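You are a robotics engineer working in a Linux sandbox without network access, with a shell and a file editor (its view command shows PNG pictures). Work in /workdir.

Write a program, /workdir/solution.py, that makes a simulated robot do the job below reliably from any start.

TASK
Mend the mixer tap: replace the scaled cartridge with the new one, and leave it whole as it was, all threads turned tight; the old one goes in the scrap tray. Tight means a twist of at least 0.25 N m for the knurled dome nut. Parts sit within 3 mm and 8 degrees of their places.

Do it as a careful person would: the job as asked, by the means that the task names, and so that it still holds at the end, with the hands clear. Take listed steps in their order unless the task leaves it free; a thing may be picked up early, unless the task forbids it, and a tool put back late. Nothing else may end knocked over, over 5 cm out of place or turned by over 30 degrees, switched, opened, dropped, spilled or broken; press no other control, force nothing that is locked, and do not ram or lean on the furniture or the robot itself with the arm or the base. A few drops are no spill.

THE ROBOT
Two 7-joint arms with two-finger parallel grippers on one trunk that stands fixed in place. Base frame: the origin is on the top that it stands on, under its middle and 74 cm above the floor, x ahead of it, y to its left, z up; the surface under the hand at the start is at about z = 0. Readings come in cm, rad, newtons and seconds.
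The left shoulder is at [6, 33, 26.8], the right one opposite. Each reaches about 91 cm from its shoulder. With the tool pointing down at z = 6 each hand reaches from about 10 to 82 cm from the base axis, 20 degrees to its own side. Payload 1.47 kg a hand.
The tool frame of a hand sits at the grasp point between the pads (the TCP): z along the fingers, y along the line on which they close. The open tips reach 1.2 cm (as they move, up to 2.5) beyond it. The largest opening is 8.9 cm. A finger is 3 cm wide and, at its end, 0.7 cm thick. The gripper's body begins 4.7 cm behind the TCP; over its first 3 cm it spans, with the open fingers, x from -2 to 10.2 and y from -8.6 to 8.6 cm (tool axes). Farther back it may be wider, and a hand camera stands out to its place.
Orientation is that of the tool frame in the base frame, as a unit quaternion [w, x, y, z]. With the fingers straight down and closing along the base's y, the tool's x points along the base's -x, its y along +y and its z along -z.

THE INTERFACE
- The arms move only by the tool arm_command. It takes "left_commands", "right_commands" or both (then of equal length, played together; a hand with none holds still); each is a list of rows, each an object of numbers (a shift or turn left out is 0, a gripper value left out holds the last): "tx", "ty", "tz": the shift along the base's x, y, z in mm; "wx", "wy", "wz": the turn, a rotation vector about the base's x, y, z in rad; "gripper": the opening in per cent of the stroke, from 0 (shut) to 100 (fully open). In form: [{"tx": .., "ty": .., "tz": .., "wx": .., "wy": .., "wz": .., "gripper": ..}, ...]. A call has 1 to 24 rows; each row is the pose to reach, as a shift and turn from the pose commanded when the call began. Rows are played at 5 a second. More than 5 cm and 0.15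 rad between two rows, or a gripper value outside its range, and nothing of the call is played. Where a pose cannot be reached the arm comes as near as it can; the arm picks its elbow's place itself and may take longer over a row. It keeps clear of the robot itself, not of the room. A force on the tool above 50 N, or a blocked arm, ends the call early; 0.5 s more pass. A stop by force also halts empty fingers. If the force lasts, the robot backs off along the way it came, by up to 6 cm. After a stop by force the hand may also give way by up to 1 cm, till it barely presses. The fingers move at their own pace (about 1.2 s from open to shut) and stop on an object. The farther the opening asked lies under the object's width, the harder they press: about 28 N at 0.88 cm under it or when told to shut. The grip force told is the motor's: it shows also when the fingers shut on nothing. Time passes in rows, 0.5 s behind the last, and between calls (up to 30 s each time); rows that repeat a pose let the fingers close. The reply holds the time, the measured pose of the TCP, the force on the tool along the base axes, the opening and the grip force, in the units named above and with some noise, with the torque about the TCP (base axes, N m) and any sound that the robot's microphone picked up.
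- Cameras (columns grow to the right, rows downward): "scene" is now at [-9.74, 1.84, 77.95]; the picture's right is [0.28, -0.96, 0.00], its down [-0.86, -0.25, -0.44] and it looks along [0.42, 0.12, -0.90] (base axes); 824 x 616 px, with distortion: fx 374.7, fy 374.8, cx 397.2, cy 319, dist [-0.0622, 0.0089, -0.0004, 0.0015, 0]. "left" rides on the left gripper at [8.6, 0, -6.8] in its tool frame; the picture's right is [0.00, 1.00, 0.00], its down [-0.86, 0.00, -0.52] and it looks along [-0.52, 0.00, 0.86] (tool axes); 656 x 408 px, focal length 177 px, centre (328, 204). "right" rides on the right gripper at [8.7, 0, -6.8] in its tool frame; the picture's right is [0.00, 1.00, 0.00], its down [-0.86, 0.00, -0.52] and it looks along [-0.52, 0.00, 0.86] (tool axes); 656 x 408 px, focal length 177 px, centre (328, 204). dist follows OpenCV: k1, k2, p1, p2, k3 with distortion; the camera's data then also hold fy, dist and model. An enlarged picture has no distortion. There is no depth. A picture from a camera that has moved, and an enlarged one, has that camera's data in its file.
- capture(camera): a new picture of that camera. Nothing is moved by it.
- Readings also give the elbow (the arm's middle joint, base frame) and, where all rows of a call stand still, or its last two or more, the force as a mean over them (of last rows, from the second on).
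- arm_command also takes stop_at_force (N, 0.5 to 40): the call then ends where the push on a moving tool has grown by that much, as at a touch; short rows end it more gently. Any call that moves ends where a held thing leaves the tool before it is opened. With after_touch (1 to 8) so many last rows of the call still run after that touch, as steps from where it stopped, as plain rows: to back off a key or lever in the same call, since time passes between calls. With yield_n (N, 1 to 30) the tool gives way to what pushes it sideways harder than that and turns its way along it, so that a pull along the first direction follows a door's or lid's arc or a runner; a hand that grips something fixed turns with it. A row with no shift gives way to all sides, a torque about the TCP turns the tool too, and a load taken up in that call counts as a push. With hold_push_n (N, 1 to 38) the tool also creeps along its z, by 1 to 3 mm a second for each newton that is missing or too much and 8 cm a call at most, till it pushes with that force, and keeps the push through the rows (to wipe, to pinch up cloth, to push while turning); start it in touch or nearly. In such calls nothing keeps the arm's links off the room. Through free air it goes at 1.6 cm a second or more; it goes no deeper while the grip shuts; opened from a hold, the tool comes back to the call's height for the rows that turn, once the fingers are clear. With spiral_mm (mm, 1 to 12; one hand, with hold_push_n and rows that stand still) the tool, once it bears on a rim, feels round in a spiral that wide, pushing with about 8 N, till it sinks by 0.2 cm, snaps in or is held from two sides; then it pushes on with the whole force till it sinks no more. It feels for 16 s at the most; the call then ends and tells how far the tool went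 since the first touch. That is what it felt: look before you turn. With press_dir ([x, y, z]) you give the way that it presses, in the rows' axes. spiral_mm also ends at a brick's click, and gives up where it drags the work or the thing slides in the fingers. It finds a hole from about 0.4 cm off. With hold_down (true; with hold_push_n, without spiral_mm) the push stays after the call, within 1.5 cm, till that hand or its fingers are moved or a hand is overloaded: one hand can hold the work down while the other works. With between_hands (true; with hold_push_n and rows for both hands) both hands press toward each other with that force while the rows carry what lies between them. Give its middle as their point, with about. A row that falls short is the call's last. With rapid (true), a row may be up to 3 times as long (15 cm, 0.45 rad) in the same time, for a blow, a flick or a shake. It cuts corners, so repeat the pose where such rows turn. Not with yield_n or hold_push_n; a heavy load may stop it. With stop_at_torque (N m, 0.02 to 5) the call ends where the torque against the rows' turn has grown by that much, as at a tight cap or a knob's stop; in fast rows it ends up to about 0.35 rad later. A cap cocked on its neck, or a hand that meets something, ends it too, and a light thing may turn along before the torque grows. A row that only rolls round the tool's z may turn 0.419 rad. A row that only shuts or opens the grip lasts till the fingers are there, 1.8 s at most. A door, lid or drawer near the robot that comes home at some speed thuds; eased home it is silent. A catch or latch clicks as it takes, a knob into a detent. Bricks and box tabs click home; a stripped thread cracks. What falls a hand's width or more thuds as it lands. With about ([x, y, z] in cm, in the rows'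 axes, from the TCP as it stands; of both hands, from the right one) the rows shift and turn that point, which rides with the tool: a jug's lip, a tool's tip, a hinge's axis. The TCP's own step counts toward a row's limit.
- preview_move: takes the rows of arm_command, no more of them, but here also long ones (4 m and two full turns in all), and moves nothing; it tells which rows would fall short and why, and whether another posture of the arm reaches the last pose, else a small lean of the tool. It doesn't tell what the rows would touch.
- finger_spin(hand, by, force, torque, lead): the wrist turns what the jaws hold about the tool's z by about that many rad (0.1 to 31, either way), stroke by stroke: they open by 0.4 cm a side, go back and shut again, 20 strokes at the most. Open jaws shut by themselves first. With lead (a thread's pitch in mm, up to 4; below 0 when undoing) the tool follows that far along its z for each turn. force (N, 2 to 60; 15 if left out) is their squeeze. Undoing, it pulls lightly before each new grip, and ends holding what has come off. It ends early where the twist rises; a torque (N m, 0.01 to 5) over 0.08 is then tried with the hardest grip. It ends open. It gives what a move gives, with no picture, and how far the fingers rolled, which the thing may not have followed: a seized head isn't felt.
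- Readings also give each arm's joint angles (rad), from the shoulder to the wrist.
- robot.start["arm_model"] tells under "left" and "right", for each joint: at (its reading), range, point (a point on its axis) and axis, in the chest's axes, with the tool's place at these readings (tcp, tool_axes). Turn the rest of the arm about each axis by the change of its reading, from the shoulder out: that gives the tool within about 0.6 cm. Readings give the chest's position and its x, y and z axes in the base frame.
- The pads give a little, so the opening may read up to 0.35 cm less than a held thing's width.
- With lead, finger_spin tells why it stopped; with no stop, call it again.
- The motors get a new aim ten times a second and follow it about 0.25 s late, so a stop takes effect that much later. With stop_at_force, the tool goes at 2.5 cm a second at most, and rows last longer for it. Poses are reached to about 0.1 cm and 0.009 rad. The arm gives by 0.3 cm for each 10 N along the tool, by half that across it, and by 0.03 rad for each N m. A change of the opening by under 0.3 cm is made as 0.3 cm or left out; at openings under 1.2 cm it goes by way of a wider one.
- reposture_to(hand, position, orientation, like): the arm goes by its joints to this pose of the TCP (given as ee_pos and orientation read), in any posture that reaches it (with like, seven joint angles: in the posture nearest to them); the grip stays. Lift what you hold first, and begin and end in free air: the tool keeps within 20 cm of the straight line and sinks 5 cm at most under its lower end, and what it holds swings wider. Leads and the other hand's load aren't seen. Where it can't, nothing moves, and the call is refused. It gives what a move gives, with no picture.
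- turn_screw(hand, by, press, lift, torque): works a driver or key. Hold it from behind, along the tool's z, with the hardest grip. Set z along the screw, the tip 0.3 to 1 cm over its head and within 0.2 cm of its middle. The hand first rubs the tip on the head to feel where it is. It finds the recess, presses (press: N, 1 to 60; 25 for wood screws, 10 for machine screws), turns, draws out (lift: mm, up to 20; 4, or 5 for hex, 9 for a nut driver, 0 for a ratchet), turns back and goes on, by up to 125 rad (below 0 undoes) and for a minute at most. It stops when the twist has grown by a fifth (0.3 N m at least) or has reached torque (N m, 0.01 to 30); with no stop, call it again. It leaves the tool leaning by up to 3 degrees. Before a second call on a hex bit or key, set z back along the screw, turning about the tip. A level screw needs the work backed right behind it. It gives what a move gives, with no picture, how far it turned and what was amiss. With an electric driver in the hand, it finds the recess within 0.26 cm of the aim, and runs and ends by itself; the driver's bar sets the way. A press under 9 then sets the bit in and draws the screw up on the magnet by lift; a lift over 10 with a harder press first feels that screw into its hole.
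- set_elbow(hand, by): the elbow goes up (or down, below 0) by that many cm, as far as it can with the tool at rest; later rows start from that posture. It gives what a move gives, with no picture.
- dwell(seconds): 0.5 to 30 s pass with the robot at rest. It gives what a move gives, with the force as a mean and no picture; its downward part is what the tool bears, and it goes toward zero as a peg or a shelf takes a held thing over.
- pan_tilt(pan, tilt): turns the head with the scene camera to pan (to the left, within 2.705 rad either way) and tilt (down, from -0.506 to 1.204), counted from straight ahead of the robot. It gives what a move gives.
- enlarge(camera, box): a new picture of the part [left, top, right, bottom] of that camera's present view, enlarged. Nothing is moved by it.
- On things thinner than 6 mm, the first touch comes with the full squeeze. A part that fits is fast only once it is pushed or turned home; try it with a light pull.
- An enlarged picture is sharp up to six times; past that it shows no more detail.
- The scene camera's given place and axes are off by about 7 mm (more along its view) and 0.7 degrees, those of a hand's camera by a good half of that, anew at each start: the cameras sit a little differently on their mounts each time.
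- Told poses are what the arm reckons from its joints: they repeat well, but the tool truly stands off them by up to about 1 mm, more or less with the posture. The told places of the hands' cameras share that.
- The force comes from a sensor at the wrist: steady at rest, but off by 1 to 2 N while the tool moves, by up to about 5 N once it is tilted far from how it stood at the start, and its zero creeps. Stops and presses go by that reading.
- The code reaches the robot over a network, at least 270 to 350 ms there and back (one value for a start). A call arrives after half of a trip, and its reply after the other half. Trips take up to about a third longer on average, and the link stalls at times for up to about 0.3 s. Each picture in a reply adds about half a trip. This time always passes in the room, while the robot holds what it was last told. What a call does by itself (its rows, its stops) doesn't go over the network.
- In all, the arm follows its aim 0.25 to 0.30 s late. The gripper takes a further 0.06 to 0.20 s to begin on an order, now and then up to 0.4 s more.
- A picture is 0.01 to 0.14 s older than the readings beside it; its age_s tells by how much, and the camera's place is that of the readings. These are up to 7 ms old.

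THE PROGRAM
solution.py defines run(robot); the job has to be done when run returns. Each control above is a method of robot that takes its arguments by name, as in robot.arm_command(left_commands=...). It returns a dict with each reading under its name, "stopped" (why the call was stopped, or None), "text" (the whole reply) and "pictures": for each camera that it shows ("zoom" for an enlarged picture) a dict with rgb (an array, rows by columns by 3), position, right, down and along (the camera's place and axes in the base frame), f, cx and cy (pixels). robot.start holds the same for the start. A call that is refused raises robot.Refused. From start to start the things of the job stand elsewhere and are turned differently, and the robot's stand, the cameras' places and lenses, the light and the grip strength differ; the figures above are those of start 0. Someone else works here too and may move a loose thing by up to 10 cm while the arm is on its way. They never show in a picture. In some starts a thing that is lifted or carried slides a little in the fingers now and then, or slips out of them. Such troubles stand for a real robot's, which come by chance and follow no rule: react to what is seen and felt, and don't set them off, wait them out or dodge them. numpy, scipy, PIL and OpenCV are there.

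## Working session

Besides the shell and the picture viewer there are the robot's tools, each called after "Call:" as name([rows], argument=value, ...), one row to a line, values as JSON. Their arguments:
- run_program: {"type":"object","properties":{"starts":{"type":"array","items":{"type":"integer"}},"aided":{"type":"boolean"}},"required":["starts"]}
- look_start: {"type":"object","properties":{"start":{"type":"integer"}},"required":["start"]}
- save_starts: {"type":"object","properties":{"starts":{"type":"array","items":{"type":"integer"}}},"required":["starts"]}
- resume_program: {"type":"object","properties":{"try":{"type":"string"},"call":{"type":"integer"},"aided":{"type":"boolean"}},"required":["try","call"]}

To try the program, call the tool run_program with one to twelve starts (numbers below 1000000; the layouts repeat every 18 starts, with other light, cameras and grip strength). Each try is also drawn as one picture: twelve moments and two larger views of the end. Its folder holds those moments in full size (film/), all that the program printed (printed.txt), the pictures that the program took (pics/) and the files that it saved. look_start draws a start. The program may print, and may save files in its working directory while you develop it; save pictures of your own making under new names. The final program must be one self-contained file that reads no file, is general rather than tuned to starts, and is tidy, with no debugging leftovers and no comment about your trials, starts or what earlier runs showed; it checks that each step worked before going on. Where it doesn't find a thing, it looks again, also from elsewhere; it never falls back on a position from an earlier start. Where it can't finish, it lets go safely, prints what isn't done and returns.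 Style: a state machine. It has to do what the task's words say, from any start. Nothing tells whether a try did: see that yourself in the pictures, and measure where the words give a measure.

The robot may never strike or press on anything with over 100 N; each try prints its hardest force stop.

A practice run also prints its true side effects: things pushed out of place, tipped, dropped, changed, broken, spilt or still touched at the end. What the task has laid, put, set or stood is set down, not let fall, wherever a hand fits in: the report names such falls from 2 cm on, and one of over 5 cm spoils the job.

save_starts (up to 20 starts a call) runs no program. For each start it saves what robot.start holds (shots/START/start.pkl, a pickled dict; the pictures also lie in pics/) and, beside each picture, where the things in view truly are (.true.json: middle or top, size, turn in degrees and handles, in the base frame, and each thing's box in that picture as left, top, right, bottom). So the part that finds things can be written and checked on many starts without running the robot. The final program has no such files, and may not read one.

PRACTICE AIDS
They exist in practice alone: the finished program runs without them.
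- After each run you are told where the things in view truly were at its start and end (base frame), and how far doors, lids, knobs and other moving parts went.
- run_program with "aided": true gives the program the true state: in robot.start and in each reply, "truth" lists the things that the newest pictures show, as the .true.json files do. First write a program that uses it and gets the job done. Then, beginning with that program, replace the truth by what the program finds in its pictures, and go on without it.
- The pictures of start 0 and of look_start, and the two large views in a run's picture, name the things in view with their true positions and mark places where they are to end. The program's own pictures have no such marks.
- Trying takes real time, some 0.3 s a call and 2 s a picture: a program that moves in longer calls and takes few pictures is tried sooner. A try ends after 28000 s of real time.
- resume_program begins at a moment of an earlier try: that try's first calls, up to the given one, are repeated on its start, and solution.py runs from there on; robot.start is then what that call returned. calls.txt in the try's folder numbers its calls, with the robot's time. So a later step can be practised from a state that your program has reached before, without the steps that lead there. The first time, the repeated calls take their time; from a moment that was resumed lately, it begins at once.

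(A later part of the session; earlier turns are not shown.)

```bash
cd /workdir; cat src/a_geom.py src/b_arm.py src/c_parts.py
```

```text
"""Replace the cartridge of a mixer tap.

Lengths are in cm, angles in rad, forces in N. A pose is a 4 x 4 matrix in the
base frame. The origin of a part lies on its axis, at its foot; the spout of the
tap and the handle of the lever point along their -y.
"""
import heapq
import itertools
from collections import Counter
from functools import cached_property, lru_cache
from typing import NamedTuple

import cv2
import numpy as np
from scipy import ndimage
from scipy.optimize import least_squares
from scipy.spatial import ConvexHull
from scipy.spatial.transform import Rotation


class Setback(Exception):
    """A step did not work out; the job takes stock and tries again."""


# ---------------------------------------------------------------- poses

def shift(x=0.0, y=0.0, z=0.0):
    pose = np.eye(4)
    pose[:3, 3] = x, y, z
    return pose


def turn(x=0.0, y=0.0, z=0.0):
    pose = np.eye(4)
    pose[:3, :3] = cv2.Rodrigues(np.array([x, y, z], float))[0]
    return pose


def standing(x, y, z=0.0, yaw=0.0):
    return shift(x, y, z) @ turn(z=yaw)


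def inverse(pose):
    return np.linalg.inv(pose)


def carry(pose, points):
    return np.asarray(points, float) @ pose[:3, :3].T + pose[:3, 3]


def place_of(pose):
    return pose[:3, 3].copy()


def rotvec_of(pose):
    return Rotation.from_matrix(pose[:3, :3]).as_rotvec()


def yaw_of(pose):
    return np.arctan2(pose[1, 0], pose[0, 0])


def tilt_of(pose):
    return np.arccos(np.clip(pose[2, 2], -1.0, 1.0))


def apart(a, b):
    """Distance and angle between two poses."""
    return np.linalg.norm(a[:3, 3] - b[:3, 3]), np.linalg.norm(rotvec_of(inverse(a) @ b))


def blend(a, b, share):
    pose = turn(*share * rotvec_of(b @ inverse(a))) @ a
    pose[:3, 3] = a[:3, 3] + share * (b[:3, 3] - a[:3, 3])
    return pose


def wrapped(angle, period=2 * np.pi):
    return (angle + period / 2) % period - period / 2


def unit(vectors):
    return vectors / np.maximum(np.linalg.norm(vectors, axis=-1, keepdims=True), 1e-9)


def straight(start, goal, step=3.0):
    """Poses on the way from one pose to another, short enough for rows."""
    distance, angle = apart(start, goal)
    count = int(max(1, np.ceil(distance / step - 0.01), np.ceil(angle / 0.13)))
    return [blend(start, goal, (i + 1) / count) for i in range(count)]


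def cheapest(options):
    """The choices of some (cost, choice) pairs in the order of their costs; a cost of None rules one out."""
    return [choice for _, choice in sorted((pair for pair in options if pair[0] is not None), key=lambda pair: pair[0])]


def cheapest_by_stages(options, *stages):
    """Like cheapest, with further costs of each choice that are worked out only as far as they matter."""
    heap = sorted((cost, number, 0, choice) for number, (cost, choice) in enumerate(options))
    while heap:
        cost, number, stage, choice = heapq.heappop(heap)
        if stage == len(stages):
            yield choice
        elif (more := stages[stage](choice)) is not None:
            heapq.heappush(heap, (cost + more, number, stage + 1, choice))


DOWN = turn(x=np.pi)


# ---------------------------------------------------------------- shapes

class Solid:
    """The convex hull of some points."""

    def __init__(self, points):
        self.corners = np.array(points, float)
        bounds = np.c_[np.r_[np.eye(3), -np.eye(3)], np.r_[-self.corners.max(0), self.corners.min(0)]]
        planes = np.unique(np.round(np.r_[ConvexHull(self.corners).equations, bounds], 5), axis=0)
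        self.normals, self.offsets = planes[:, :3], planes[:, 3]

    def distance(self, points):
        """A lower bound of the distance from the surface; below 0 inside."""
        return (points @ self.normals.T + self.offsets).max(-1)

    def entry(self, eye, points, skin=0.0):
        """The share of the way from the eye to each point at which the solid begins, else inf."""
        outside = self.normals @ eye + self.offsets + skin
        rate = (points - eye) @ self.normals.T
        share = -outside / np.where(np.abs(rate) < 1e-9, 1e-9, rate)
        enters = np.where(rate <= -1e-9, share, 0.0).max(1)
        leaves = np.where(rate > -1e-9, share, np.inf).min(1)
        return np.where(enters < leaves, enters, np.inf)


def circle(radius, z=0.0, count=32):
    angles = np.arange(count) * 2 * np.pi / count
    return np.c_[radius * np.cos(angles), radius * np.sin(angles), np.full(count, z)]


def lathe(*profile):
    return Solid(np.vstack([circle(radius, z) for radius, z in profile]))


def grid(xs, ys, zs):
    return np.array(list(itertools.product(xs, ys, zs)), float)


def block(xs, ys, zs):
    return Solid(grid(xs, ys, zs))


def beam(*sections):
    """A bar along y; each section is (y, half width, bottom, top)."""
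    return Solid([(x, y, z) for y, half, bottom, top in sections for x in (-half, half) for z in (bottom, top)])


def ring(radius, z, x=0.0, y=0.0, count=36):
    """A closed line whose sides touch a level circle."""
    corners = circle(radius / np.cos(np.pi / count), z, count) + [x, y, 0]
    return np.r_[corners, corners[:1]]


def frame_of(xs, ys, z):
    """A closed line round a level rectangle."""
    return [(xs[i], ys[j], z) for i, j in ((0, 0), (1, 0), (1, 1), (0, 1), (0, 0))]


class Shape:
    """A thing as solids, and what a camera sees of it: creases, round sides and spots of colour."""

    def __init__(self, solids, creases=(), barrels=(), spots=(), spacing=0.35, spot_depth=0.0):
        self.solids, self.barrels, self.spacing = list(solids), list(barrels), spacing
        self.creases, self.spots, self.spot_depth = list(creases), list(spots), spot_depth
        points, tangents = [np.zeros((0, 3))], [np.zeros((0, 3))]
        for line in self.creases:
            for a, b in zip(np.array(line[:-1], float), np.array(line[1:], float)):
                count = max(1, round(np.linalg.norm(b - a) / spacing))
                points.append(a + np.outer((np.arange(count) + 0.5) / count, b - a))
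                tangents.append(np.tile(unit(b - a), (count, 1)))
        self.points, self.tangents = np.vstack(points), np.vstack(tangents)
        self.corners = np.vstack([solid.corners for solid in self.solids])
        self.middle = (self.corners.min(0) + self.corners.max(0)) / 2
        self.radius = np.linalg.norm(self.corners - self.middle, axis=1).max()
        outline = np.r_[self.corners[::5], self.points[::6]]
        self.balls = np.c_[outline, np.zeros(len(outline))]

    def gap(self, points, radii, enough=6.0):
        """The least distance of some balls in the thing's own frame, as far as it is small."""
        near = np.linalg.norm(points - self.middle, axis=1) - radii < self.radius + enough
        if not near.any():
            return enough
        return min(enough, *((solid.distance(points[near]) - radii[near]).min() for solid in self.solids))

    def grounded(self, pose):
        """A pose moved so that the thing touches level ground, with its middle over the origin."""
        return shift(*-carry(pose, self.middle)[:2], -carry(pose, self.corners)[:, 2].min()) @ pose

    def hides(self, eye, points, depth=0.0):
        """Which points the thing hides from an eye, all in its own frame, if it is clear to some depth."""
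        return np.any([solid.entry(eye, points, skin=0.04 + depth) < 1 for solid in self.solids], axis=0)

    def seen_spots(self, eye):
        return [(colour, points[~self.hides(eye, points, self.spot_depth)]) for colour, points in self.spots]

    def edges(self, eye):
        """Points and directions of the edges that an eye sees, all in the thing's own frame."""
        points, tangents = [self.points], [self.tangents]
        away, bearing = np.hypot(*eye[:2]), np.arctan2(eye[1], eye[0])
        for (radius, low, high), side in itertools.product(self.barrels, (-1, 1)):
            if away > 1.1 * radius:
                angle = bearing + side * np.arccos(radius / away)
                heights = np.arange(low + self.spacing / 2, high, self.spacing)
                points.append(np.array([(radius * np.cos(angle), radius * np.sin(angle), z) for z in heights]))
                tangents.append(np.tile([0.0, 0.0, 1.0], (len(heights), 1)))
        points, tangents = np.vstack(points), np.vstack(tangents)
        seen = ~self.hides(eye, points)
        return points[seen], tangents[seen]


# ---------------------------------------------------------------- arms

STROKE = 8.9
ROLL_LIMIT = 2.75
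ROWS_PER_CALL = 20


def tip_reach(opening):
    """How far the finger tips stand beyond the TCP: they swing forward as they shut."""
    return np.sqrt(5.47 ** 2 - (3.5 - (STROKE - opening) / 2) ** 2) - 3.0


def finger_balls(opening):
    """The two fingers with their links as balls (x, y, z, radius) in the tool frame."""
    one = [(x * half, out, -back, radius)
           for half, out, back, radius in ((0.6, 0.35, 0.4, 0.4), (0.8, 0.4, 1.1, 0.45), (1.0, 0.4, 1.8, 0.45),
                                           (1.0, 0.6, 2.6, 0.65), (0.8, 0.9, 3.5, 0.9), (0.7, 1.2, 4.7, 1.1),
                                           (0.5, 2.6, 6.1, 1.5))
           for x in (-1, 0, 1)]
    one = np.array(one) + [0, opening / 2, tip_reach(opening), 0]
    return np.r_[one, one * [1, -1, 1, 1]]


PALM_BALLS = np.array([
    (0, -3.2, -7, 2.5), (0, 0, -7, 2.5), (0, 3.2, -7, 2.5), (0, -2.4, -11, 3.9), (0, 2.4, -11, 3.9),
    (0, -5.8, -14.5, 1.9), (0, 5.8, -14.5, 1.9), (0, 0, -15, 4.5), (0, 0, -20, 4.6), (0, 0, -25, 5.6),
    (8.7, 0, -6.9, 2.3), (6.7, 0, -9, 1.4), (4.8, 0, -11, 1.4), (-4.4, 0, -10.5, 3.0)])


def moved_balls(pose, balls):
    return np.c_[carry(pose, balls[:, :3]), balls[:, 3]]


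def ball_gap(some, others):
    return (np.linalg.norm(some[:, None, :3] - others[:, :3], axis=2) - some[:, 3:] - others[:, 3]).min()


def hand_balls(opening):
    return np.r_[finger_balls(opening), PALM_BALLS]


class Link:
    """Passes calls to the robot; keeps the newest readings, the sounds heard and the pictures that still hold."""

    def __init__(self, robot):
        self.robot, self.now = robot, robot.start
        self.pictures = dict(robot.start["pictures"])
        self.sounds = []

    def call(self, name, **arguments):
        try:
            reply = getattr(self.robot, name)(**arguments)
        except self.robot.Refused as refusal:
            raise Setback(f"{name} was refused: {refusal}") from refusal
        if name not in ("capture", "enlarge", "preview_move"):
            self.now, self.pictures = reply, {}
        self.sounds += [line for line in reply["text"].splitlines() if line.startswith("heard")]
        return reply

    def heard(self, sound):
        return any(sound in line for line in self.sounds)


class Arm:
    """One arm: its readings, its kinematics and its moves."""

    def __init__(self, link, side):
        self.link, self.side = link, side
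        model = link.now["arm_model"][side]
        chest = np.array(link.now["chest position"])
        self.rest = np.array(model["at"])
        self.limits = np.array(model["range"])
        self.axes = unit(np.array(model["axis"]))
        self.pivots = np.array(model["point"]) + chest
        self.rest_tool = self.pose
        self.shoulder = self.pivots[0]
        self.foot = np.c_[np.linspace(self.shoulder * [1, 1, 0], self.shoulder, 7), [6.6, 5.5, 5.3, 5.3, 5.5, 5.8, 5.8]]
        self.sense = np.sign(self.axes[0, 2])
        self.aim = self.pose
        self.held, self.hold = None, None

    def reading(self, name):
        return np.array(self.link.now[f"{self.side}_{name}"], float)

    @property
    def pose(self):
        pose = shift(*self.reading("ee_pos"))
        pose[:3, :3] = Rotation.from_quat(np.roll(self.reading("orientation"), -1)).as_matrix()
        return pose

    @property
    def opening(self):
        return float(self.reading("grip_width"))

    @property
    def force(self):
        return self.reading("ft_force")

    @property
    def load_pose(self):
        """Where the held part is."""
        return self.pose @ inverse(self.hold.tool)

    def polar(self, point):
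        """Distance and bearing of a point from the arm's foot."""
        x, y = np.asarray(point)[:2] - self.shoulder[:2]
        return np.hypot(x, y), np.arctan2(y, x)

    def roll(self, tool):
        """The wrist's roll from its middle, where the camera faces away from the arm's foot."""
        return wrapped(yaw_of(tool) - self.polar(tool[:3, 3] - 25 * tool[:3, 2])[1])

    def forward(self, joints):
        """The tool's pose and each joint's axis and pivot at these joint angles."""
        chain, axes, pivots = np.eye(4), [], []
        for axis, pivot, angle in zip(self.axes, self.pivots, joints - self.rest):
            axes.append(chain[:3, :3] @ axis)
            pivots.append(carry(chain, pivot))
            chain = chain @ shift(*pivot) @ turn(*axis * angle) @ shift(*-pivot)
        return chain @ self.rest_tool, np.array(axes), np.array(pivots)

    def posture(self, tool, swivel=0.0):
        """The joint angles that reach a pose with the elbow on top, or swivelled aside; or None."""
        upper, fore, bend, kink = 29.77, 35.12, 0.177, 0.223
        wrist = tool[:3, 3] - 24.7 * tool[:3, 2]
        reach, bearing = self.polar(wrist)
        out, up = reach - 7.6, wrist[2] - self.shoulder[2]
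        span = np.clip(np.hypot(out, up), 12.0, 64.0)
        lift = np.arctan2(out, up) - bend - np.arccos((upper ** 2 + span ** 2 - fore ** 2) / (2 * upper * span))
        elbow = np.pi + bend + kink - np.arccos((upper ** 2 + fore ** 2 - span ** 2) / (2 * upper * fore))
        joints = np.array([self.sense * bearing - swivel, lift, swivel, elbow, 0, np.pi - lift - elbow,
                           -self.sense * self.roll(tool)])
        free = [0, 1, 3, 4, 5, 6]
        for _ in range(20):
            pose, axes, pivots = self.forward(joints)
            miss = np.r_[tool[:3, 3] - pose[:3, 3], 20 * rotvec_of(tool @ inverse(pose))]
            if np.linalg.norm(miss) < 0.03:
                inside = (joints > self.limits[:, 0] + 0.05) & (joints < self.limits[:, 1] - 0.05)
                return joints if inside.all() and abs(joints[6]) < ROLL_LIMIT and joints[3] > 0.7 else None
            rates = np.c_[np.cross(axes, pose[:3, 3] - pivots), 20 * axes][free]
            step = np.linalg.solve(rates @ rates.T + 0.3 * np.eye(6), rates @ miss)
            joints[free] += step / max(1.0, np.abs(step).max() / 0.4)
        return None

    def link_balls(self, joints):
        """The upper arm and the forearm as balls; their housings stand out sideways at the joints."""
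        _, axes, pivots = self.forward(joints)
        upper = [pivots[1] + share * (pivots[2] - pivots[1]) + self.sense * inward * axes[1]
                 for share, inward in ((0, 0), (0, 7.5), (0.3, 7), (0.45, 2), (0.7, 0), (0.9, 0))]
        sleeve = pivots[4] - axes[4] * np.sign(axes[4] @ (pivots[4] - pivots[3])) * 20
        fore = [pivots[3] + share * (sleeve - pivots[3]) + self.sense * inward * axes[3]
                for share, inward in ((0, 1), (0, -6.5), (0.5, -6.5), (1, -6))] + list(np.linspace(sleeve, pivots[4], 4))
        centres = np.array(upper + fore + [pivots[5] + 5.5 * self.sense * axes[5]])
        return np.c_[centres, np.full(len(centres), 5.8)]

    @lru_cache(maxsize=8)
    def balls_at(self, opening, *joints):
        hand = moved_balls(self.forward(np.array(joints))[0], hand_balls(opening))
        return np.r_[self.foot, self.link_balls(np.array(joints)), hand]

    def balls(self):
        """The whole arm with its hand as it stands."""
        return self.balls_at(self.opening, *self.reading("joint angles"))

    def end_balls(self, opening):
        """The hand and its load in the tool frame."""
        load = [moved_balls(inverse(self.hold.tool), SHAPES[self.held].balls)] if self.held else []
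        return np.vstack([hand_balls(opening), *load])

    def rows(self, poses, opening=None):
        rows, turned = [], np.zeros(3)
        for pose in poses:
            short = rotvec_of(pose @ inverse(self.aim))
            turned = min((short + laps * 2 * np.pi * unit(short) for laps in (0, -1, 1)),
                         key=lambda way: np.linalg.norm(way - turned))
            step = np.r_[10 * (pose[:3, 3] - self.aim[:3, 3]), turned]
            rows.append(dict(zip(("tx", "ty", "tz", "wx", "wy", "wz"), step.tolist())))
            if opening is not None:
                rows[-1]["gripper"] = float(np.clip(100 * opening / STROKE, 0, 100))
        return {f"{self.side}_commands": rows}

    def can_follow(self, poses):
        """Asks the robot whether it can go through these poses without meeting itself."""
        chosen = np.unique(np.linspace(0, len(poses) - 1, 24).round().astype(int))
        reply = self.link.call("preview_move", **self.rows([poses[i] for i in chosen]))
        return "fall short" not in reply["text"]

    def play(self, poses, opening=None, **options):
        """Plays poses as rows; tells why the arm stopped early, or None."""
        for first in range(0, len(poses), ROWS_PER_CALL):
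            batch = poses[first:first + ROWS_PER_CALL]
            reply = self.link.call("arm_command", **self.rows(batch, opening), **options)
            if reply["stopped"] or "hold_push_n" in options:
                self.aim = self.pose
                return reply["stopped"]
            self.aim = batch[-1]
        return None

    def line(self, goal, step=3.0, **options):
        """Moves the tool straight to a pose; tells why it stopped early, or None."""
        return self.play(straight(self.aim, goal, step), **options)

    def grip(self, opening):
        self.play([self.aim], opening)

    def force_at_rest(self):
        self.play([self.aim] * 3)
        return self.force

    def settle(self, slack, joints=None):
        """Takes a posture, the usual one if none is given, in steps so small that the tool strays by less than the slack."""
        now, joints = self.reading("joint angles"), self.posture(self.aim) if joints is None else joints
        if joints is None or (np.abs(joints - now).max() < 0.08 and np.allclose(self.pose, self.aim, atol=0.08)):
            return
        count = int(np.sqrt(apart(self.forward((now + joints) / 2)[0], self.aim)[0] / slack)) + 1
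        quaternion = np.roll(Rotation.from_matrix(self.aim[:3, :3]).as_quat(), 1)
        for like in np.linspace(now, joints, count + 1)[1:] if count < 5 else []:
            self.link.call("reposture_to", hand=self.side, position=self.aim[:3, 3].tolist(),
                           orientation=quaternion.tolist(), like=like.tolist())
        if apart(self.pose, self.aim)[0] > 0.3:
            self.aim = self.pose


# ---------------------------------------------------------------- the things of the job

PARTS = ("lever", "nut", "old", "new")
NAMES = {"lever": "lever", "nut": "dome nut", "old": "scaled cartridge", "new": "new cartridge",
         "whole": "tap", "tray": "scrap tray", "leaflet": "leaflet"}
SEAT_HEIGHT = {"lever": 12.4, "nut": 9.6, "old": 7.7, "new": 7.7}
CLEAR_HEIGHT = {"lever": 14.2, "nut": 14.2, "old": 10.7, "new": 10.7}
PLATE_TOP, TRAY_FLOOR = 1.0, 0.4


def tap_shape():
    bolts = [ring(0.41, 1.3, x, y, count=12) for x in (-5.6, 5.6) for y in (-4.6, 4.6)]
    spout = [(-1.5, -3, 7.35), (-1.5, -12.3, 7.45), (1.5, -12.3, 7.45), (1.5, -3, 7.35)]
    plate = np.r_[grid((-6, -4.3, 4.3, 6), (-3, -1, 1, 3), [1]), grid((-4, -2, 0, 2, 4), (-5, 5), [1])]
    around = np.r_[grid((-8.5, 8.5), (-5, 0, 5), [0]), grid((-5, 0, 5), (-7.5, 7.5), [0])]
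    return Shape([block((-7, 7), (-6, 6), (0, 1)), lathe((2.65, 1), (2.65, 9.5)), lathe((2.05, 9.5), (2.05, 10.7)),
                  beam((-2, 1.5, 5.2, 7.34), (-12.3, 1.5, 5.2, 7.45))],
                 bolts + [frame_of((-6.98, 6.98), (-5.98, 5.98), 0.97), spout, ring(2.65, 9.52), ring(2.04, 10.7)],
                 spots=[("navy", plate), ("green", around), ("bare", grid([0], np.arange(-11.5, -3.5), [7.45]))],
                 spacing=0.7)


def lever_shape():
    def on_handle(x, y, depth):
        return x, y, 2.56 - 0.1 * y - depth

    rims = [[on_handle(x, y, depth) for x, y in ((-1.04, -1.5), (-1.04, -8.7), (1.04, -8.7), (1.04, -1.5))]
            for depth in (0.08, 0.65)]
    dots = [ring(0.28, 2.6, x, 0.39, count=12) for x in (-0.39, 0.39)]
    faces = [on_handle(0, y, depth) for y in np.arange(-8, -2.0) for depth in (0, 0.7)]
    return Shape([lathe((1.89, 0), (1.89, 2.22), (1.69, 2.56)), beam((-0.95, 1.04, 2.0, 2.58), (-8.7, 1.04, 2.78, 3.35))],
                 [ring(1.69, 2.56), ring(1.89, 0, count=18)] + dots + rims, [(1.89, 0.3, 2.2)],
                 [("bare", np.r_[faces, circle(1.2, 2.56, 6), circle(1.3, 0, 6)])], 0.45)


def nut_shape():
    return Shape([lathe((2.62, 0), (2.62, 1.75), (2.36, 2.3), (1.22, 2.56))],
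                 [ring(1.22, 2.56), ring(2.36, 2.3, count=48), ring(2.62, 1.14), ring(2.62, 0), ring(2.1, 0)],
                 [(2.62, 0, 1.75)], [("bare", np.r_[circle(1.8, 2.44, 12), circle(2.35, 0, 12)])])


def cartridge_shape(body_colour, stem_colour):
    square = [(-0.5, -0.5), (0.5, -0.5), (0.5, 0.5), (-0.5, 0.5)]
    stem = [[(x, y, 4.25), (x, y, 6.3)] for x, y in square] + [frame_of((-0.35, 0.35), (-0.49, 0.49), 6.49)]
    lugs = [[(side * x, y, z) for x, y in ((1.73, -0.2), (2.0, -0.2), (2.0, 0.2), (1.73, 0.2))]
            for side in (-1, 1) for z in (2.46, 3.1)]
    lugs += [[(x, y, 2.46), (x, y, 3.1)] for x in (-2.0, 2.0) for y in (-0.2, 0.2)]
    body = np.r_[circle(1.45, 0.8, 10), circle(1.45, 1.8, 10), circle(1.45, 2.9, 8), circle(1.0, 0.28, 4)]
    top = np.r_[circle(0.86, 3.8, 6), circle(0.22, 5.5, 4), circle(0.1, 6.2, 3)]
    return Shape([lathe((1.73, 0), (1.73, 3.15)), lathe((1.14, 3.15), (1.14, 4.1), (1.04, 4.25)),
                  Solid(np.r_[grid((-0.5, 0.5), (-0.5, 0.5), (4.25, 6.3)), grid((-0.35, 0.35), (-0.49, 0.49), [6.49])]),
                  block((-2.0, 2.0), (-0.2, 0.2), (2.46, 3.1))],
                 [ring(1.73, 0), ring(1.73, 3.15), ring(1.14, 3.15), ring(1.12, 4.18, count=24)] + stem + lugs,
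                 [(1.73, 0, 3.15), (1.14, 3.15, 4.1)], [(body_colour, body), (stem_colour, top)],
                 spacing=0.25, spot_depth=0.28)


def tray_shape():
    around = np.r_[grid((-7.7, 7.7), (-4, 0, 4), [0]), grid((-4, 0, 4), (-6.7, 6.7), [0])]
    sides = [[(x, -4.3, 3), (x, 4.3, 3)] for x in (-6.5, 6.5)] + [[(-5.3, y, 3), (5.3, y, 3)] for y in (-5.5, 5.5)]
    walls = [block(xs, (-5.5, 5.5), (0, 3)) for xs in ((-6.5, -6), (6, 6.5))]
    walls += [block((-6.5, 6.5), ys, (0, 3)) for ys in ((-5.5, -5), (5, 5.5))]
    return Shape(walls + [block((-6.5, 6.5), (-5.5, 5.5), (0, TRAY_FLOOR))], sides,
                 spots=[("red", grid((-5.6, -2, 2, 5.6), (-4.6, -1.5, 1.5, 4.6), [3])), ("green", around)], spacing=0.8)


def leaflet_shape():
    def on_face(spots):
        return np.array([(u, -9.65 + 0.494 * v, 0.87 * v) for u, v in spots])

    border = on_face([(-21, 0), (21, 0), (21, 30.45), (-21, 30.45), (-21, 0)])
    paper = on_face([(u, v) for u in (-20, -7, 7, 20) for v in (1, 7, 13.5, 20, 26)] + [(0, 29), (10, 29), (19, 29)])
    print_ = on_face([(-17, 18), (-12, 18), (-4, 4), (1, 4), (9.5, 3.5), (9.5, 9.5), (13, 3.5), (13, 9.5)])
    return Shape([Solid([(x, y, z) for x in (-21, 21) for y, z in ((-9.65, 0), (5.4, 26.5), (9.65, 0))])], [border],
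                 spots=[("pale", paper), ("dark", print_), ("green", grid(np.arange(-20, 21, 5), [-12.5], [0]))],
                 spacing=2.0)


def whole_shape(tap, nut, lever):
    """The tap with its nut and lever on."""
    pieces = ((tap, shift()), (nut, shift(z=SEAT_HEIGHT["nut"])), (lever, shift(z=SEAT_HEIGHT["lever"])))
    return Shape([Solid(carry(pose, solid.corners)) for shape, pose in pieces for solid in shape.solids],
                 [carry(pose, line) for shape, pose in pieces for line in shape.creases], (),
                 [(colour, carry(pose, points)) for shape, pose in (pieces[0], pieces[2]) for colour, points in shape.spots])


def rests(shape, tilts, yaws):
    """The poses in which a thing may lie on level ground, with its middle over the origin."""
    return [shape.grounded(turn(z=yaw) @ tilt) for tilt in tilts for yaw in np.radians(yaws)]


SHAPES = {"tap": tap_shape(), "lever": lever_shape(), "nut": nut_shape(), "old": cartridge_shape("bare", "bare"),
          "new": cartridge_shape("blue", "pale"), "tray": tray_shape(), "leaflet": leaflet_shape()}
SHAPES["whole"] = whole_shape(SHAPES["tap"], SHAPES["nut"], SHAPES["lever"])
ALL_ROUND = range(0, 360, 10)
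UPRIGHT = {name: rests(SHAPES[name], [shift()], yaws) for name, yaws in (
    ("whole", ALL_ROUND), ("tray", range(0, 180, 10)), ("leaflet", range(-200, 21, 6)), ("lever", ALL_ROUND),
    ("nut", [0]), ("old", range(0, 180, 20)), ("new", range(0, 180, 20)))}
TOPPLED = {"lever": rests(SHAPES["lever"], [turn(x=0.098) @ turn(y=angle) for angle in (-np.pi / 2, np.pi / 2)]
                          + [turn(x=-0.08) @ turn(y=np.pi)], ALL_ROUND),
           "nut": rests(SHAPES["nut"], [turn(x=np.pi)], [0]) + rests(SHAPES["nut"], [turn(x=np.pi / 2)], ALL_ROUND),
           "old": rests(SHAPES["old"], [turn(x=np.pi / 2)], ALL_ROUND),
           "new": rests(SHAPES["new"], [turn(x=np.pi / 2)], ALL_ROUND)}
RESTS = {name: poses + TOPPLED.get(name, []) for name, poses in UPRIGHT.items()}
ALIKE_TURNS = {name: np.radians(turns) for name, turns in (
    ("lever", [0]), ("nut", range(0, 360, 15)), ("old", [0, 180]), ("new", [0, 180]), ("tray", [0, 180]))}
PERIOD = {"lever": 2 * np.pi, "nut": 1e-3, "old": np.pi, "new": np.pi}
CAMERA_MAST = [block((-10, 8), (-2.5, 2.5), (7, 11)), lathe((5.5, 0), (5.5, 8)),
               Solid(np.r_[circle(2.5, 10) - [3, 0, 0], circle(2.5, 45) - [11, 0, 0]])]
```

```bash
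cd /workdir; cat src/d_vision.py
```

```text
# ---------------------------------------------------------------- pictures

DIRECTIONS = 8


def ramp(values, zero, one):
    return np.clip((values - zero) / (one - zero), 0, 1)


def camera_pose(picture):
    pose = shift(*picture["position"])
    pose[:3, :3] = Rotation.from_matrix(np.c_[picture["right"], picture["down"], picture["along"]]).as_matrix()
    return pose


class View:
    """A picture with its camera."""

    def __init__(self, picture, correction=np.eye(4), told=None):
        self.rgb = picture["rgb"]
        self.told = camera_pose(picture) if told is None else told
        self.focal = np.array([picture["f"], picture.get("fy", picture["f"])], float)
        self.centre = np.array([picture["cx"], picture["cy"]]) - 0.5
        self.dist = np.array(picture.get("dist", np.zeros(5)), float)
        self.size = np.array(self.rgb.shape[1::-1])
        self.correct(correction)

    def correct(self, correction):
        """Moves the camera by what is known of the error of its mount."""
        self.camera = self.told @ correction
        self.eye = place_of(self.camera)

    def project(self, points):
        local = (np.asarray(points, float) - self.eye) @ self.camera[:3, :3]
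        flat = np.clip(local[..., :2] / np.maximum(local[..., 2:], 1e-3), -2.5, 2.5)
        square = flat[..., :1] ** 2 + flat[..., 1:] ** 2
        return self.centre + self.focal * flat * (1 + square * (self.dist[0] + square * self.dist[1]))

    def scale(self, point):
        """Pixels per cm at a point."""
        return self.focal[0] / max((point - self.eye) @ self.camera[:3, 2], 3.0)

    def shows(self, pixels, border=0):
        return ((pixels >= border) & (pixels <= self.size - 1 - border)).all(-1)

    def on_level(self, pixels, z):
        """Where the rays through some pixels meet a level plane."""
        seen = (np.asarray(pixels, float) - self.centre) / self.focal
        flat = seen
        for _ in range(5):
            square = (flat ** 2).sum(-1, keepdims=True)
            flat = seen / (1 + square * (self.dist[0] + square * self.dist[1]))
        rays = np.concatenate([flat, np.ones_like(flat[..., :1])], -1) @ self.camera[:3, :3].T
        return self.eye + rays * (z - self.eye[2]) / np.minimum(rays[..., 2:], -1e-3)

    def sample(self, image, pixels):
        """Values of an image of this view's size at some pixels."""
        flat = np.asarray(pixels, np.float32).reshape(-1, 2)
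        padded = np.r_[flat, np.zeros((-len(flat) % 512, 2), np.float32)].reshape(-1, 512, 2)
        values = cv2.remap(image, padded[..., 0], padded[..., 1], cv2.INTER_LINEAR, borderMode=cv2.BORDER_REPLICATE)
        return values.reshape((-1,) + image.shape[2:])[:len(flat)].reshape(np.shape(pixels)[:-1] + image.shape[2:])

    def normals(self, points, tangents):
        """The directions in the picture across some edges."""
        along = unit(self.project(points + 0.01 * tangents) - self.project(points))
        return along[:, ::-1] * [1, -1]

    @cached_property
    def colours(self):
        """How much each pixel has of each colour, with the green mat as the standard of light and tint."""
        red, green, blue = np.log(cv2.GaussianBlur(self.rgb, (0, 0), 0.8).astype(np.float32) + 6).transpose(2, 0, 1)
        leafy, warm = 2 * green - red - blue, red - blue
        mat = (leafy > 0.27) & (np.abs(warm) < 0.35)
        tint, level = (np.median(warm[mat]), np.median(green[mat])) if mat.mean() > 0.01 else (0.0, 4.6)
        warm, light = warm - tint, green - level
        grassy = ramp(leafy, 0.16, 0.28) * ramp(np.abs(warm), 0.4, 0.25)
        ruddy = ramp(-leafy, 0.4, 0.7) * ramp(warm, 0.5, 0.8)
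        navy = ramp(-warm, 0.08, 0.2) * ramp(-warm, 0.9, 0.7) * ramp(leafy, 0.25, 0.12) * ramp(light, 0.4, 0.1)
        ground = np.minimum(grassy + ruddy + navy, 1)
        return {"green": grassy, "red": ruddy, "navy": navy, "ground": ground, "bare": 1 - ground,
                "blue": ramp(-warm, 0.5, 0.8),
                "pale": ramp(np.abs(leafy), 0.22, 0.12) * ramp(np.abs(warm), 0.4, 0.25) * ramp(light, -0.3, 0.1),
                "dark": (1 - grassy) * ramp(light, 0.2, -0.2)}

    @cached_property
    def gradients(self):
        """The products of the picture's gradients, in units of a faint edge."""
        smooth = cv2.GaussianBlur(np.log(self.rgb.astype(np.float32) + 25), (0, 0), 1.0)
        across, down = cv2.Sobel(smooth, -1, 1, 0) / 8, cv2.Sobel(smooth, -1, 0, 1) / 8
        products = np.dstack([(across * across).sum(2), (across * down).sum(2), (down * down).sum(2)])
        return products / (0.02 + 2 * np.sqrt(np.median(products[..., 0] + products[..., 2]))) ** 2


def contrast(products, normals):
    """How clear an edge across some normals is, from 0 to 1."""
    x, y = normals[..., 0], normals[..., 1]
    across = products[..., 0] * x * x + 2 * products[..., 1] * x * y + products[..., 2] * y * y
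    along = products[..., 0] + products[..., 2] - across
    strength = np.maximum(np.sqrt(np.maximum(across, 0)) - 1.5 * np.sqrt(np.maximum(along, 0)), 0)
    return strength / (strength + 1)


def moved(pose, motion, frame):
    """A pose after a small shift and turn along the axes of a frame."""
    return frame @ shift(*motion[:3]) @ turn(*motion[3:]) @ inverse(frame) @ pose


class Trace:
    """The edges of a thing that a view should show, and what the picture has within some reach of them."""

    def __init__(self, view, shape, pose, hidden, reach):
        points, tangents = shape.edges(carry(inverse(pose), view.eye))
        placed = carry(pose, points)
        seen = view.shows(view.project(placed), 4) & ~hidden(view, placed)
        self.view, self.points = view, points[seen]
        self.pixels = view.project(placed[seen])
        self.normals = view.normals(placed[seen], tangents[seen] @ pose[:3, :3].T)
        self.scale = view.scale(carry(pose, shape.middle))
        self.noise = 2.0 + 0.03 * self.scale
        self.half = int(np.clip(np.ceil(2 * reach * self.scale), 6, 240))
        self.ladder = 0.5 * np.arange(-self.half, self.half + 1)
        self.strength = np.zeros((0, len(self.ladder)))
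        if seen.any():
            rungs = self.pixels[:, None] + self.ladder[:, None] * self.normals[:, None]
            self.strength = contrast(view.sample(view.gradients, rungs), self.normals[:, None])

    def offsets(self, pose):
        """How many pixels across themselves the edges move when the thing has another pose."""
        return ((self.view.project(carry(pose, self.points)) - self.pixels) * self.normals).sum(1)

    def agreement(self, offsets, slack):
        """The sum of the contrast met with each column of offsets."""
        width = max(1.0, 2 * slack * self.scale)
        near = ndimage.gaussian_filter1d(ndimage.maximum_filter1d(self.strength, 2 * int(width / 2) + 1), width / 2)
        rungs = np.clip(np.round(2 * offsets).astype(int) + self.half, 0, 2 * self.half)
        return np.take_along_axis(near, rungs, 1).sum(0)

    def nearest(self, offsets, slack):
        """The offsets and contrasts of the best edges near some offsets."""
        width = max(1.2, slack * self.scale)
        crests = np.where(self.strength >= ndimage.maximum_filter1d(self.strength, 3), self.strength, 0)
        merit = crests * np.exp(-0.5 * ((self.ladder - offsets[:, None]) / width) ** 2)
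        return self.ladder[merit.argmax(1)], merit.max(1)


class Fit:
    """The pose at which a shape's edges best match a view, and the share of them that is then met.

    The spread tells how far the first pose may be off, along and about the axes of a frame.
    """

    def __init__(self, shape, view, pose, spread, hidden, frame=None):
        frame = shift(*carry(pose, shape.middle)) if frame is None else frame
        spread = np.maximum(spread, 1e-4)
        prior, motion = np.diag(spread ** -2.0), np.zeros(6)
        draws = np.random.default_rng(0).normal(size=(6, 1500))
        reach = 2 * max(spread[:3].max(), spread[3:].max() * shape.radius, 0.05)
        while True:
            self.pose = moved(pose, motion, frame)
            trace = Trace(view, shape, self.pose, hidden, 1.5 * reach)
            self.count, self.support = len(trace.points), 0.0
            if self.count < 12:
                return
            if reach < 0.04:
                break
            rates = np.column_stack([trace.offsets(moved(pose, motion + step, frame)) / 1e-3
                                     for step in 1e-3 * np.eye(6)])
            stiffness = rates.T @ rates / self.count / (trace.scale * reach / 2.5) ** 2
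            steps = np.linalg.cholesky(np.linalg.inv(stiffness + prior)) @ draws
            merits = trace.agreement(rates @ steps, reach / 6) / self.count
            step = steps[:, np.argmax(merits - 0.002 * (((motion + steps.T) / spread) ** 2).sum(1))]
            for _ in range(2):
                targets, weights = trace.nearest(rates @ step, reach / 6)
                weighted = rates.T * (weights / trace.noise) ** 2
                step = np.linalg.solve(prior + weighted @ rates, weighted @ targets - prior @ motion)
            motion, reach = motion + step, reach / 2.5
        self.support = float(ramp(trace.nearest(np.zeros(self.count), 0.05)[1], 0.2, 0.5).mean())


def best_fit(shape, view, starts, spreads, hidden, merit, frame=None):
    """The best fit from some starts with the first spread, or with a wider one where that is clearly better."""
    best = max((Fit(shape, view, start, spreads[0], hidden, frame) for start in starts), key=merit)
    for spread in spreads[1:]:
        freer = Fit(shape, view, best.pose, spread, hidden, frame)
        if merit(freer) > merit(best) + 0.06:
            best = freer
    return best


class Search:
    """Tries a shape at many places and turns in one view, by its colours and edges."""

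    def __init__(self, view, shape, hidden):
        self.view, self.shape = view, shape
        columns, rows = np.meshgrid(*(np.arange(1.5, size, 4) for size in view.size))
        covered = hidden(view, view.on_level(np.c_[columns.ravel(), rows.ravel()], 1.5)).reshape(rows.shape)
        self.open = cv2.resize(1 - covered.astype(np.float32), tuple(view.size))
        self.open[[0, -1]] = self.open[:, [0, -1]] = 0
        self.colours = {colour: share * self.open for colour, share in view.colours.items()}
        angles = np.arange(DIRECTIONS) * np.pi / DIRECTIONS
        self.edges = np.float32([contrast(view.gradients, normal) for normal in np.c_[np.cos(angles), np.sin(angles)]])

    def guesses(self, rests, places, step, count):
        """The most likely poses on some places that lie a step apart, as (score, pose)."""
        view, shape = self.view, self.shape
        span, height = 0.5 * shape.radius, min(0.5 * shape.middle[2], 2.0)
        inside, outside = (view.sample(self.colours[shape.spots[0][0]], view.project(places[:, None] + probes))
                           for probes in (grid(*[np.linspace(-span, span, 5)] * 2, [height]),
                                          circle(shape.radius + 1.5, height, 16)))
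        votes = inside.mean(1) * (1 - outside.mean(1)) ** 4
        found = []
        while len(found) < count and votes.max(initial=0) > 0.03:
            distances = np.linalg.norm(places - places[votes.argmax()], axis=1)
            found.append(self.best_in(rests, places[distances < 0.6 * shape.radius + 1.0], step)[0])
            votes[distances < 0.6 * shape.radius + 0.5] = 0
        return found

    def best_in(self, rests, places, step):
        """The best (score, pose) on some close places for each way of lying, the best first."""
        centre = places.mean(0)
        scale = self.view.scale(centre + self.shape.middle * [0, 0, 1])
        width = 2 * int(np.clip(round(0.6 * step * scale), 1, 30)) + 1
        edges = np.array([cv2.dilate(each, np.ones((width, width), np.uint8)) * self.open for each in self.edges])
        found = []
        for rest in rests:
            pose, shifts = shift(*centre) @ rest, places - centre
            scores = self.outline(pose, shifts, edges) * self.tint(pose, shifts)
            found.append((scores.max(), shift(*places[scores.argmax()]) @ rest))
        kinds = {}
        for score, pose in sorted(found, key=lambda guess: -guess[0]):
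            kinds.setdefault(round(tilt_of(pose)), (score, pose))
        return list(kinds.values())

    def mean(self, images, points, shifts, layers=0):
        """The mean of some images at some points, for each shift of them; it counts less where much is hidden."""
        columns, rows = np.clip(self.view.project(shifts[:, None] + points) + 0.5, 0, self.view.size - 1).astype(int).T
        return images[layers, rows, columns].sum(0) / np.maximum(self.open[rows, columns].sum(0), 0.6 * len(points))

    def outline(self, pose, shifts, edges):
        """How well some edge images agree with the shape at some shifts from a pose, from 0 to 1."""
        points, tangents = self.shape.edges(carry(inverse(pose), self.view.eye))
        if len(points) < 8:
            return np.zeros(len(shifts))
        chosen = np.linspace(0, len(points) - 1, min(len(points), 70)).astype(int)
        points = carry(pose, points[chosen])
        normals = self.view.normals(points, tangents[chosen] @ pose[:3, :3].T)
        layers = np.round(np.arctan2(normals[:, 1], normals[:, 0]) / np.pi * DIRECTIONS).astype(int) % DIRECTIONS
        return self.mean(edges, points, shifts, layers[:, None])

    def tint(self, pose, shifts=np.zeros((1, 3))):
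        """How well the colours agree with the shape at some shifts from a pose, from 0 to 1."""
        eye = carry(inverse(pose), self.view.eye)
        spots = [(colour, carry(pose, each)) for colour, each in self.shape.seen_spots(eye)]
        if not len(spots[0][1]):
            return np.zeros(len(shifts))
        if all(colour != "green" for colour, _ in spots):
            spots.append(("ground", self.around(pose)))
        shares = np.array([self.mean(self.colours[colour][None], each, shifts) for colour, each in spots if len(each)])
        return np.sqrt(shares.mean(0) * (0.2 + 0.8 * shares.min(0)))

    def around(self, pose):
        """Points on the ground that are seen just outside the shape."""
        pixels = self.view.project(carry(pose, self.shape.corners))
        outward = circle(1.0, count=14)[:, :2]
        rim = pixels[(pixels @ outward.T).argmax(0)] + 0.8 * self.view.scale(place_of(pose)) * outward
        return self.view.on_level(rim, 0.0)


class Mat:
    """A map of where the table's green mat has been seen."""

    CELL, LOW, HIGH = 0.5, np.array([-20.0, -95.0]), np.array([100.0, 95.0])

    def __init__(self):
        xs, ys = (np.arange(low, high, self.CELL) for low, high in zip(self.LOW, self.HIGH))
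        self.points = grid(xs, ys, [0]).reshape(len(xs), len(ys), 3)
        self.seen = np.zeros(self.points.shape[:2], bool)
        self.depth = np.zeros(self.seen.shape)
        bearings = np.radians(np.arange(-45, 46, 15))
        self.ahead = np.c_[np.cos(bearings), np.sin(bearings), 0 * bearings]
        self.limits = np.zeros(len(bearings))

    def add(self, view):
        pixels = view.project(self.points)
        green = (view.sample(view.colours["green"], pixels) > 0.9) & view.shows(pixels, 3)
        self.seen |= ndimage.binary_opening(green, iterations=4)
        labels, count = ndimage.label(self.seen)
        if count:
            table = labels == 1 + np.argmax(np.bincount(labels.ravel())[1:])
            self.limits = (self.points[table] @ self.ahead.T).max(0)
            hull = cv2.convexHull(np.argwhere(table)[:, ::-1].astype(np.int32))
            inside = cv2.fillConvexPoly(np.zeros(table.shape, np.uint8), hull, 1)
            self.depth = ndimage.distance_transform_edt(np.pad(inside, 1))[1:-1, 1:-1] * self.CELL

    def room_ahead(self, points):
        """How far points lie before the mat's far edge, where a wall may stand."""
        return (self.limits - points @ self.ahead.T).min(1)

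    def margin(self, points):
        """How far points lie inside the mat's edge."""
        cells = np.clip(np.round((points[..., :2] - self.LOW) / self.CELL), 0, np.array(self.depth.shape) - 1).astype(int)
        return self.depth[cells[..., 0], cells[..., 1]]

    def places(self, step, centre=(0, 0), radius=np.inf):
        """Points on the mat, a step apart."""
        every = max(1, round(step / self.CELL))
        points = self.points[::every, ::every][self.depth[::every, ::every] > 0]
        return points[np.linalg.norm(points[:, :2] - np.asarray(centre)[:2], axis=1) < radius]
```

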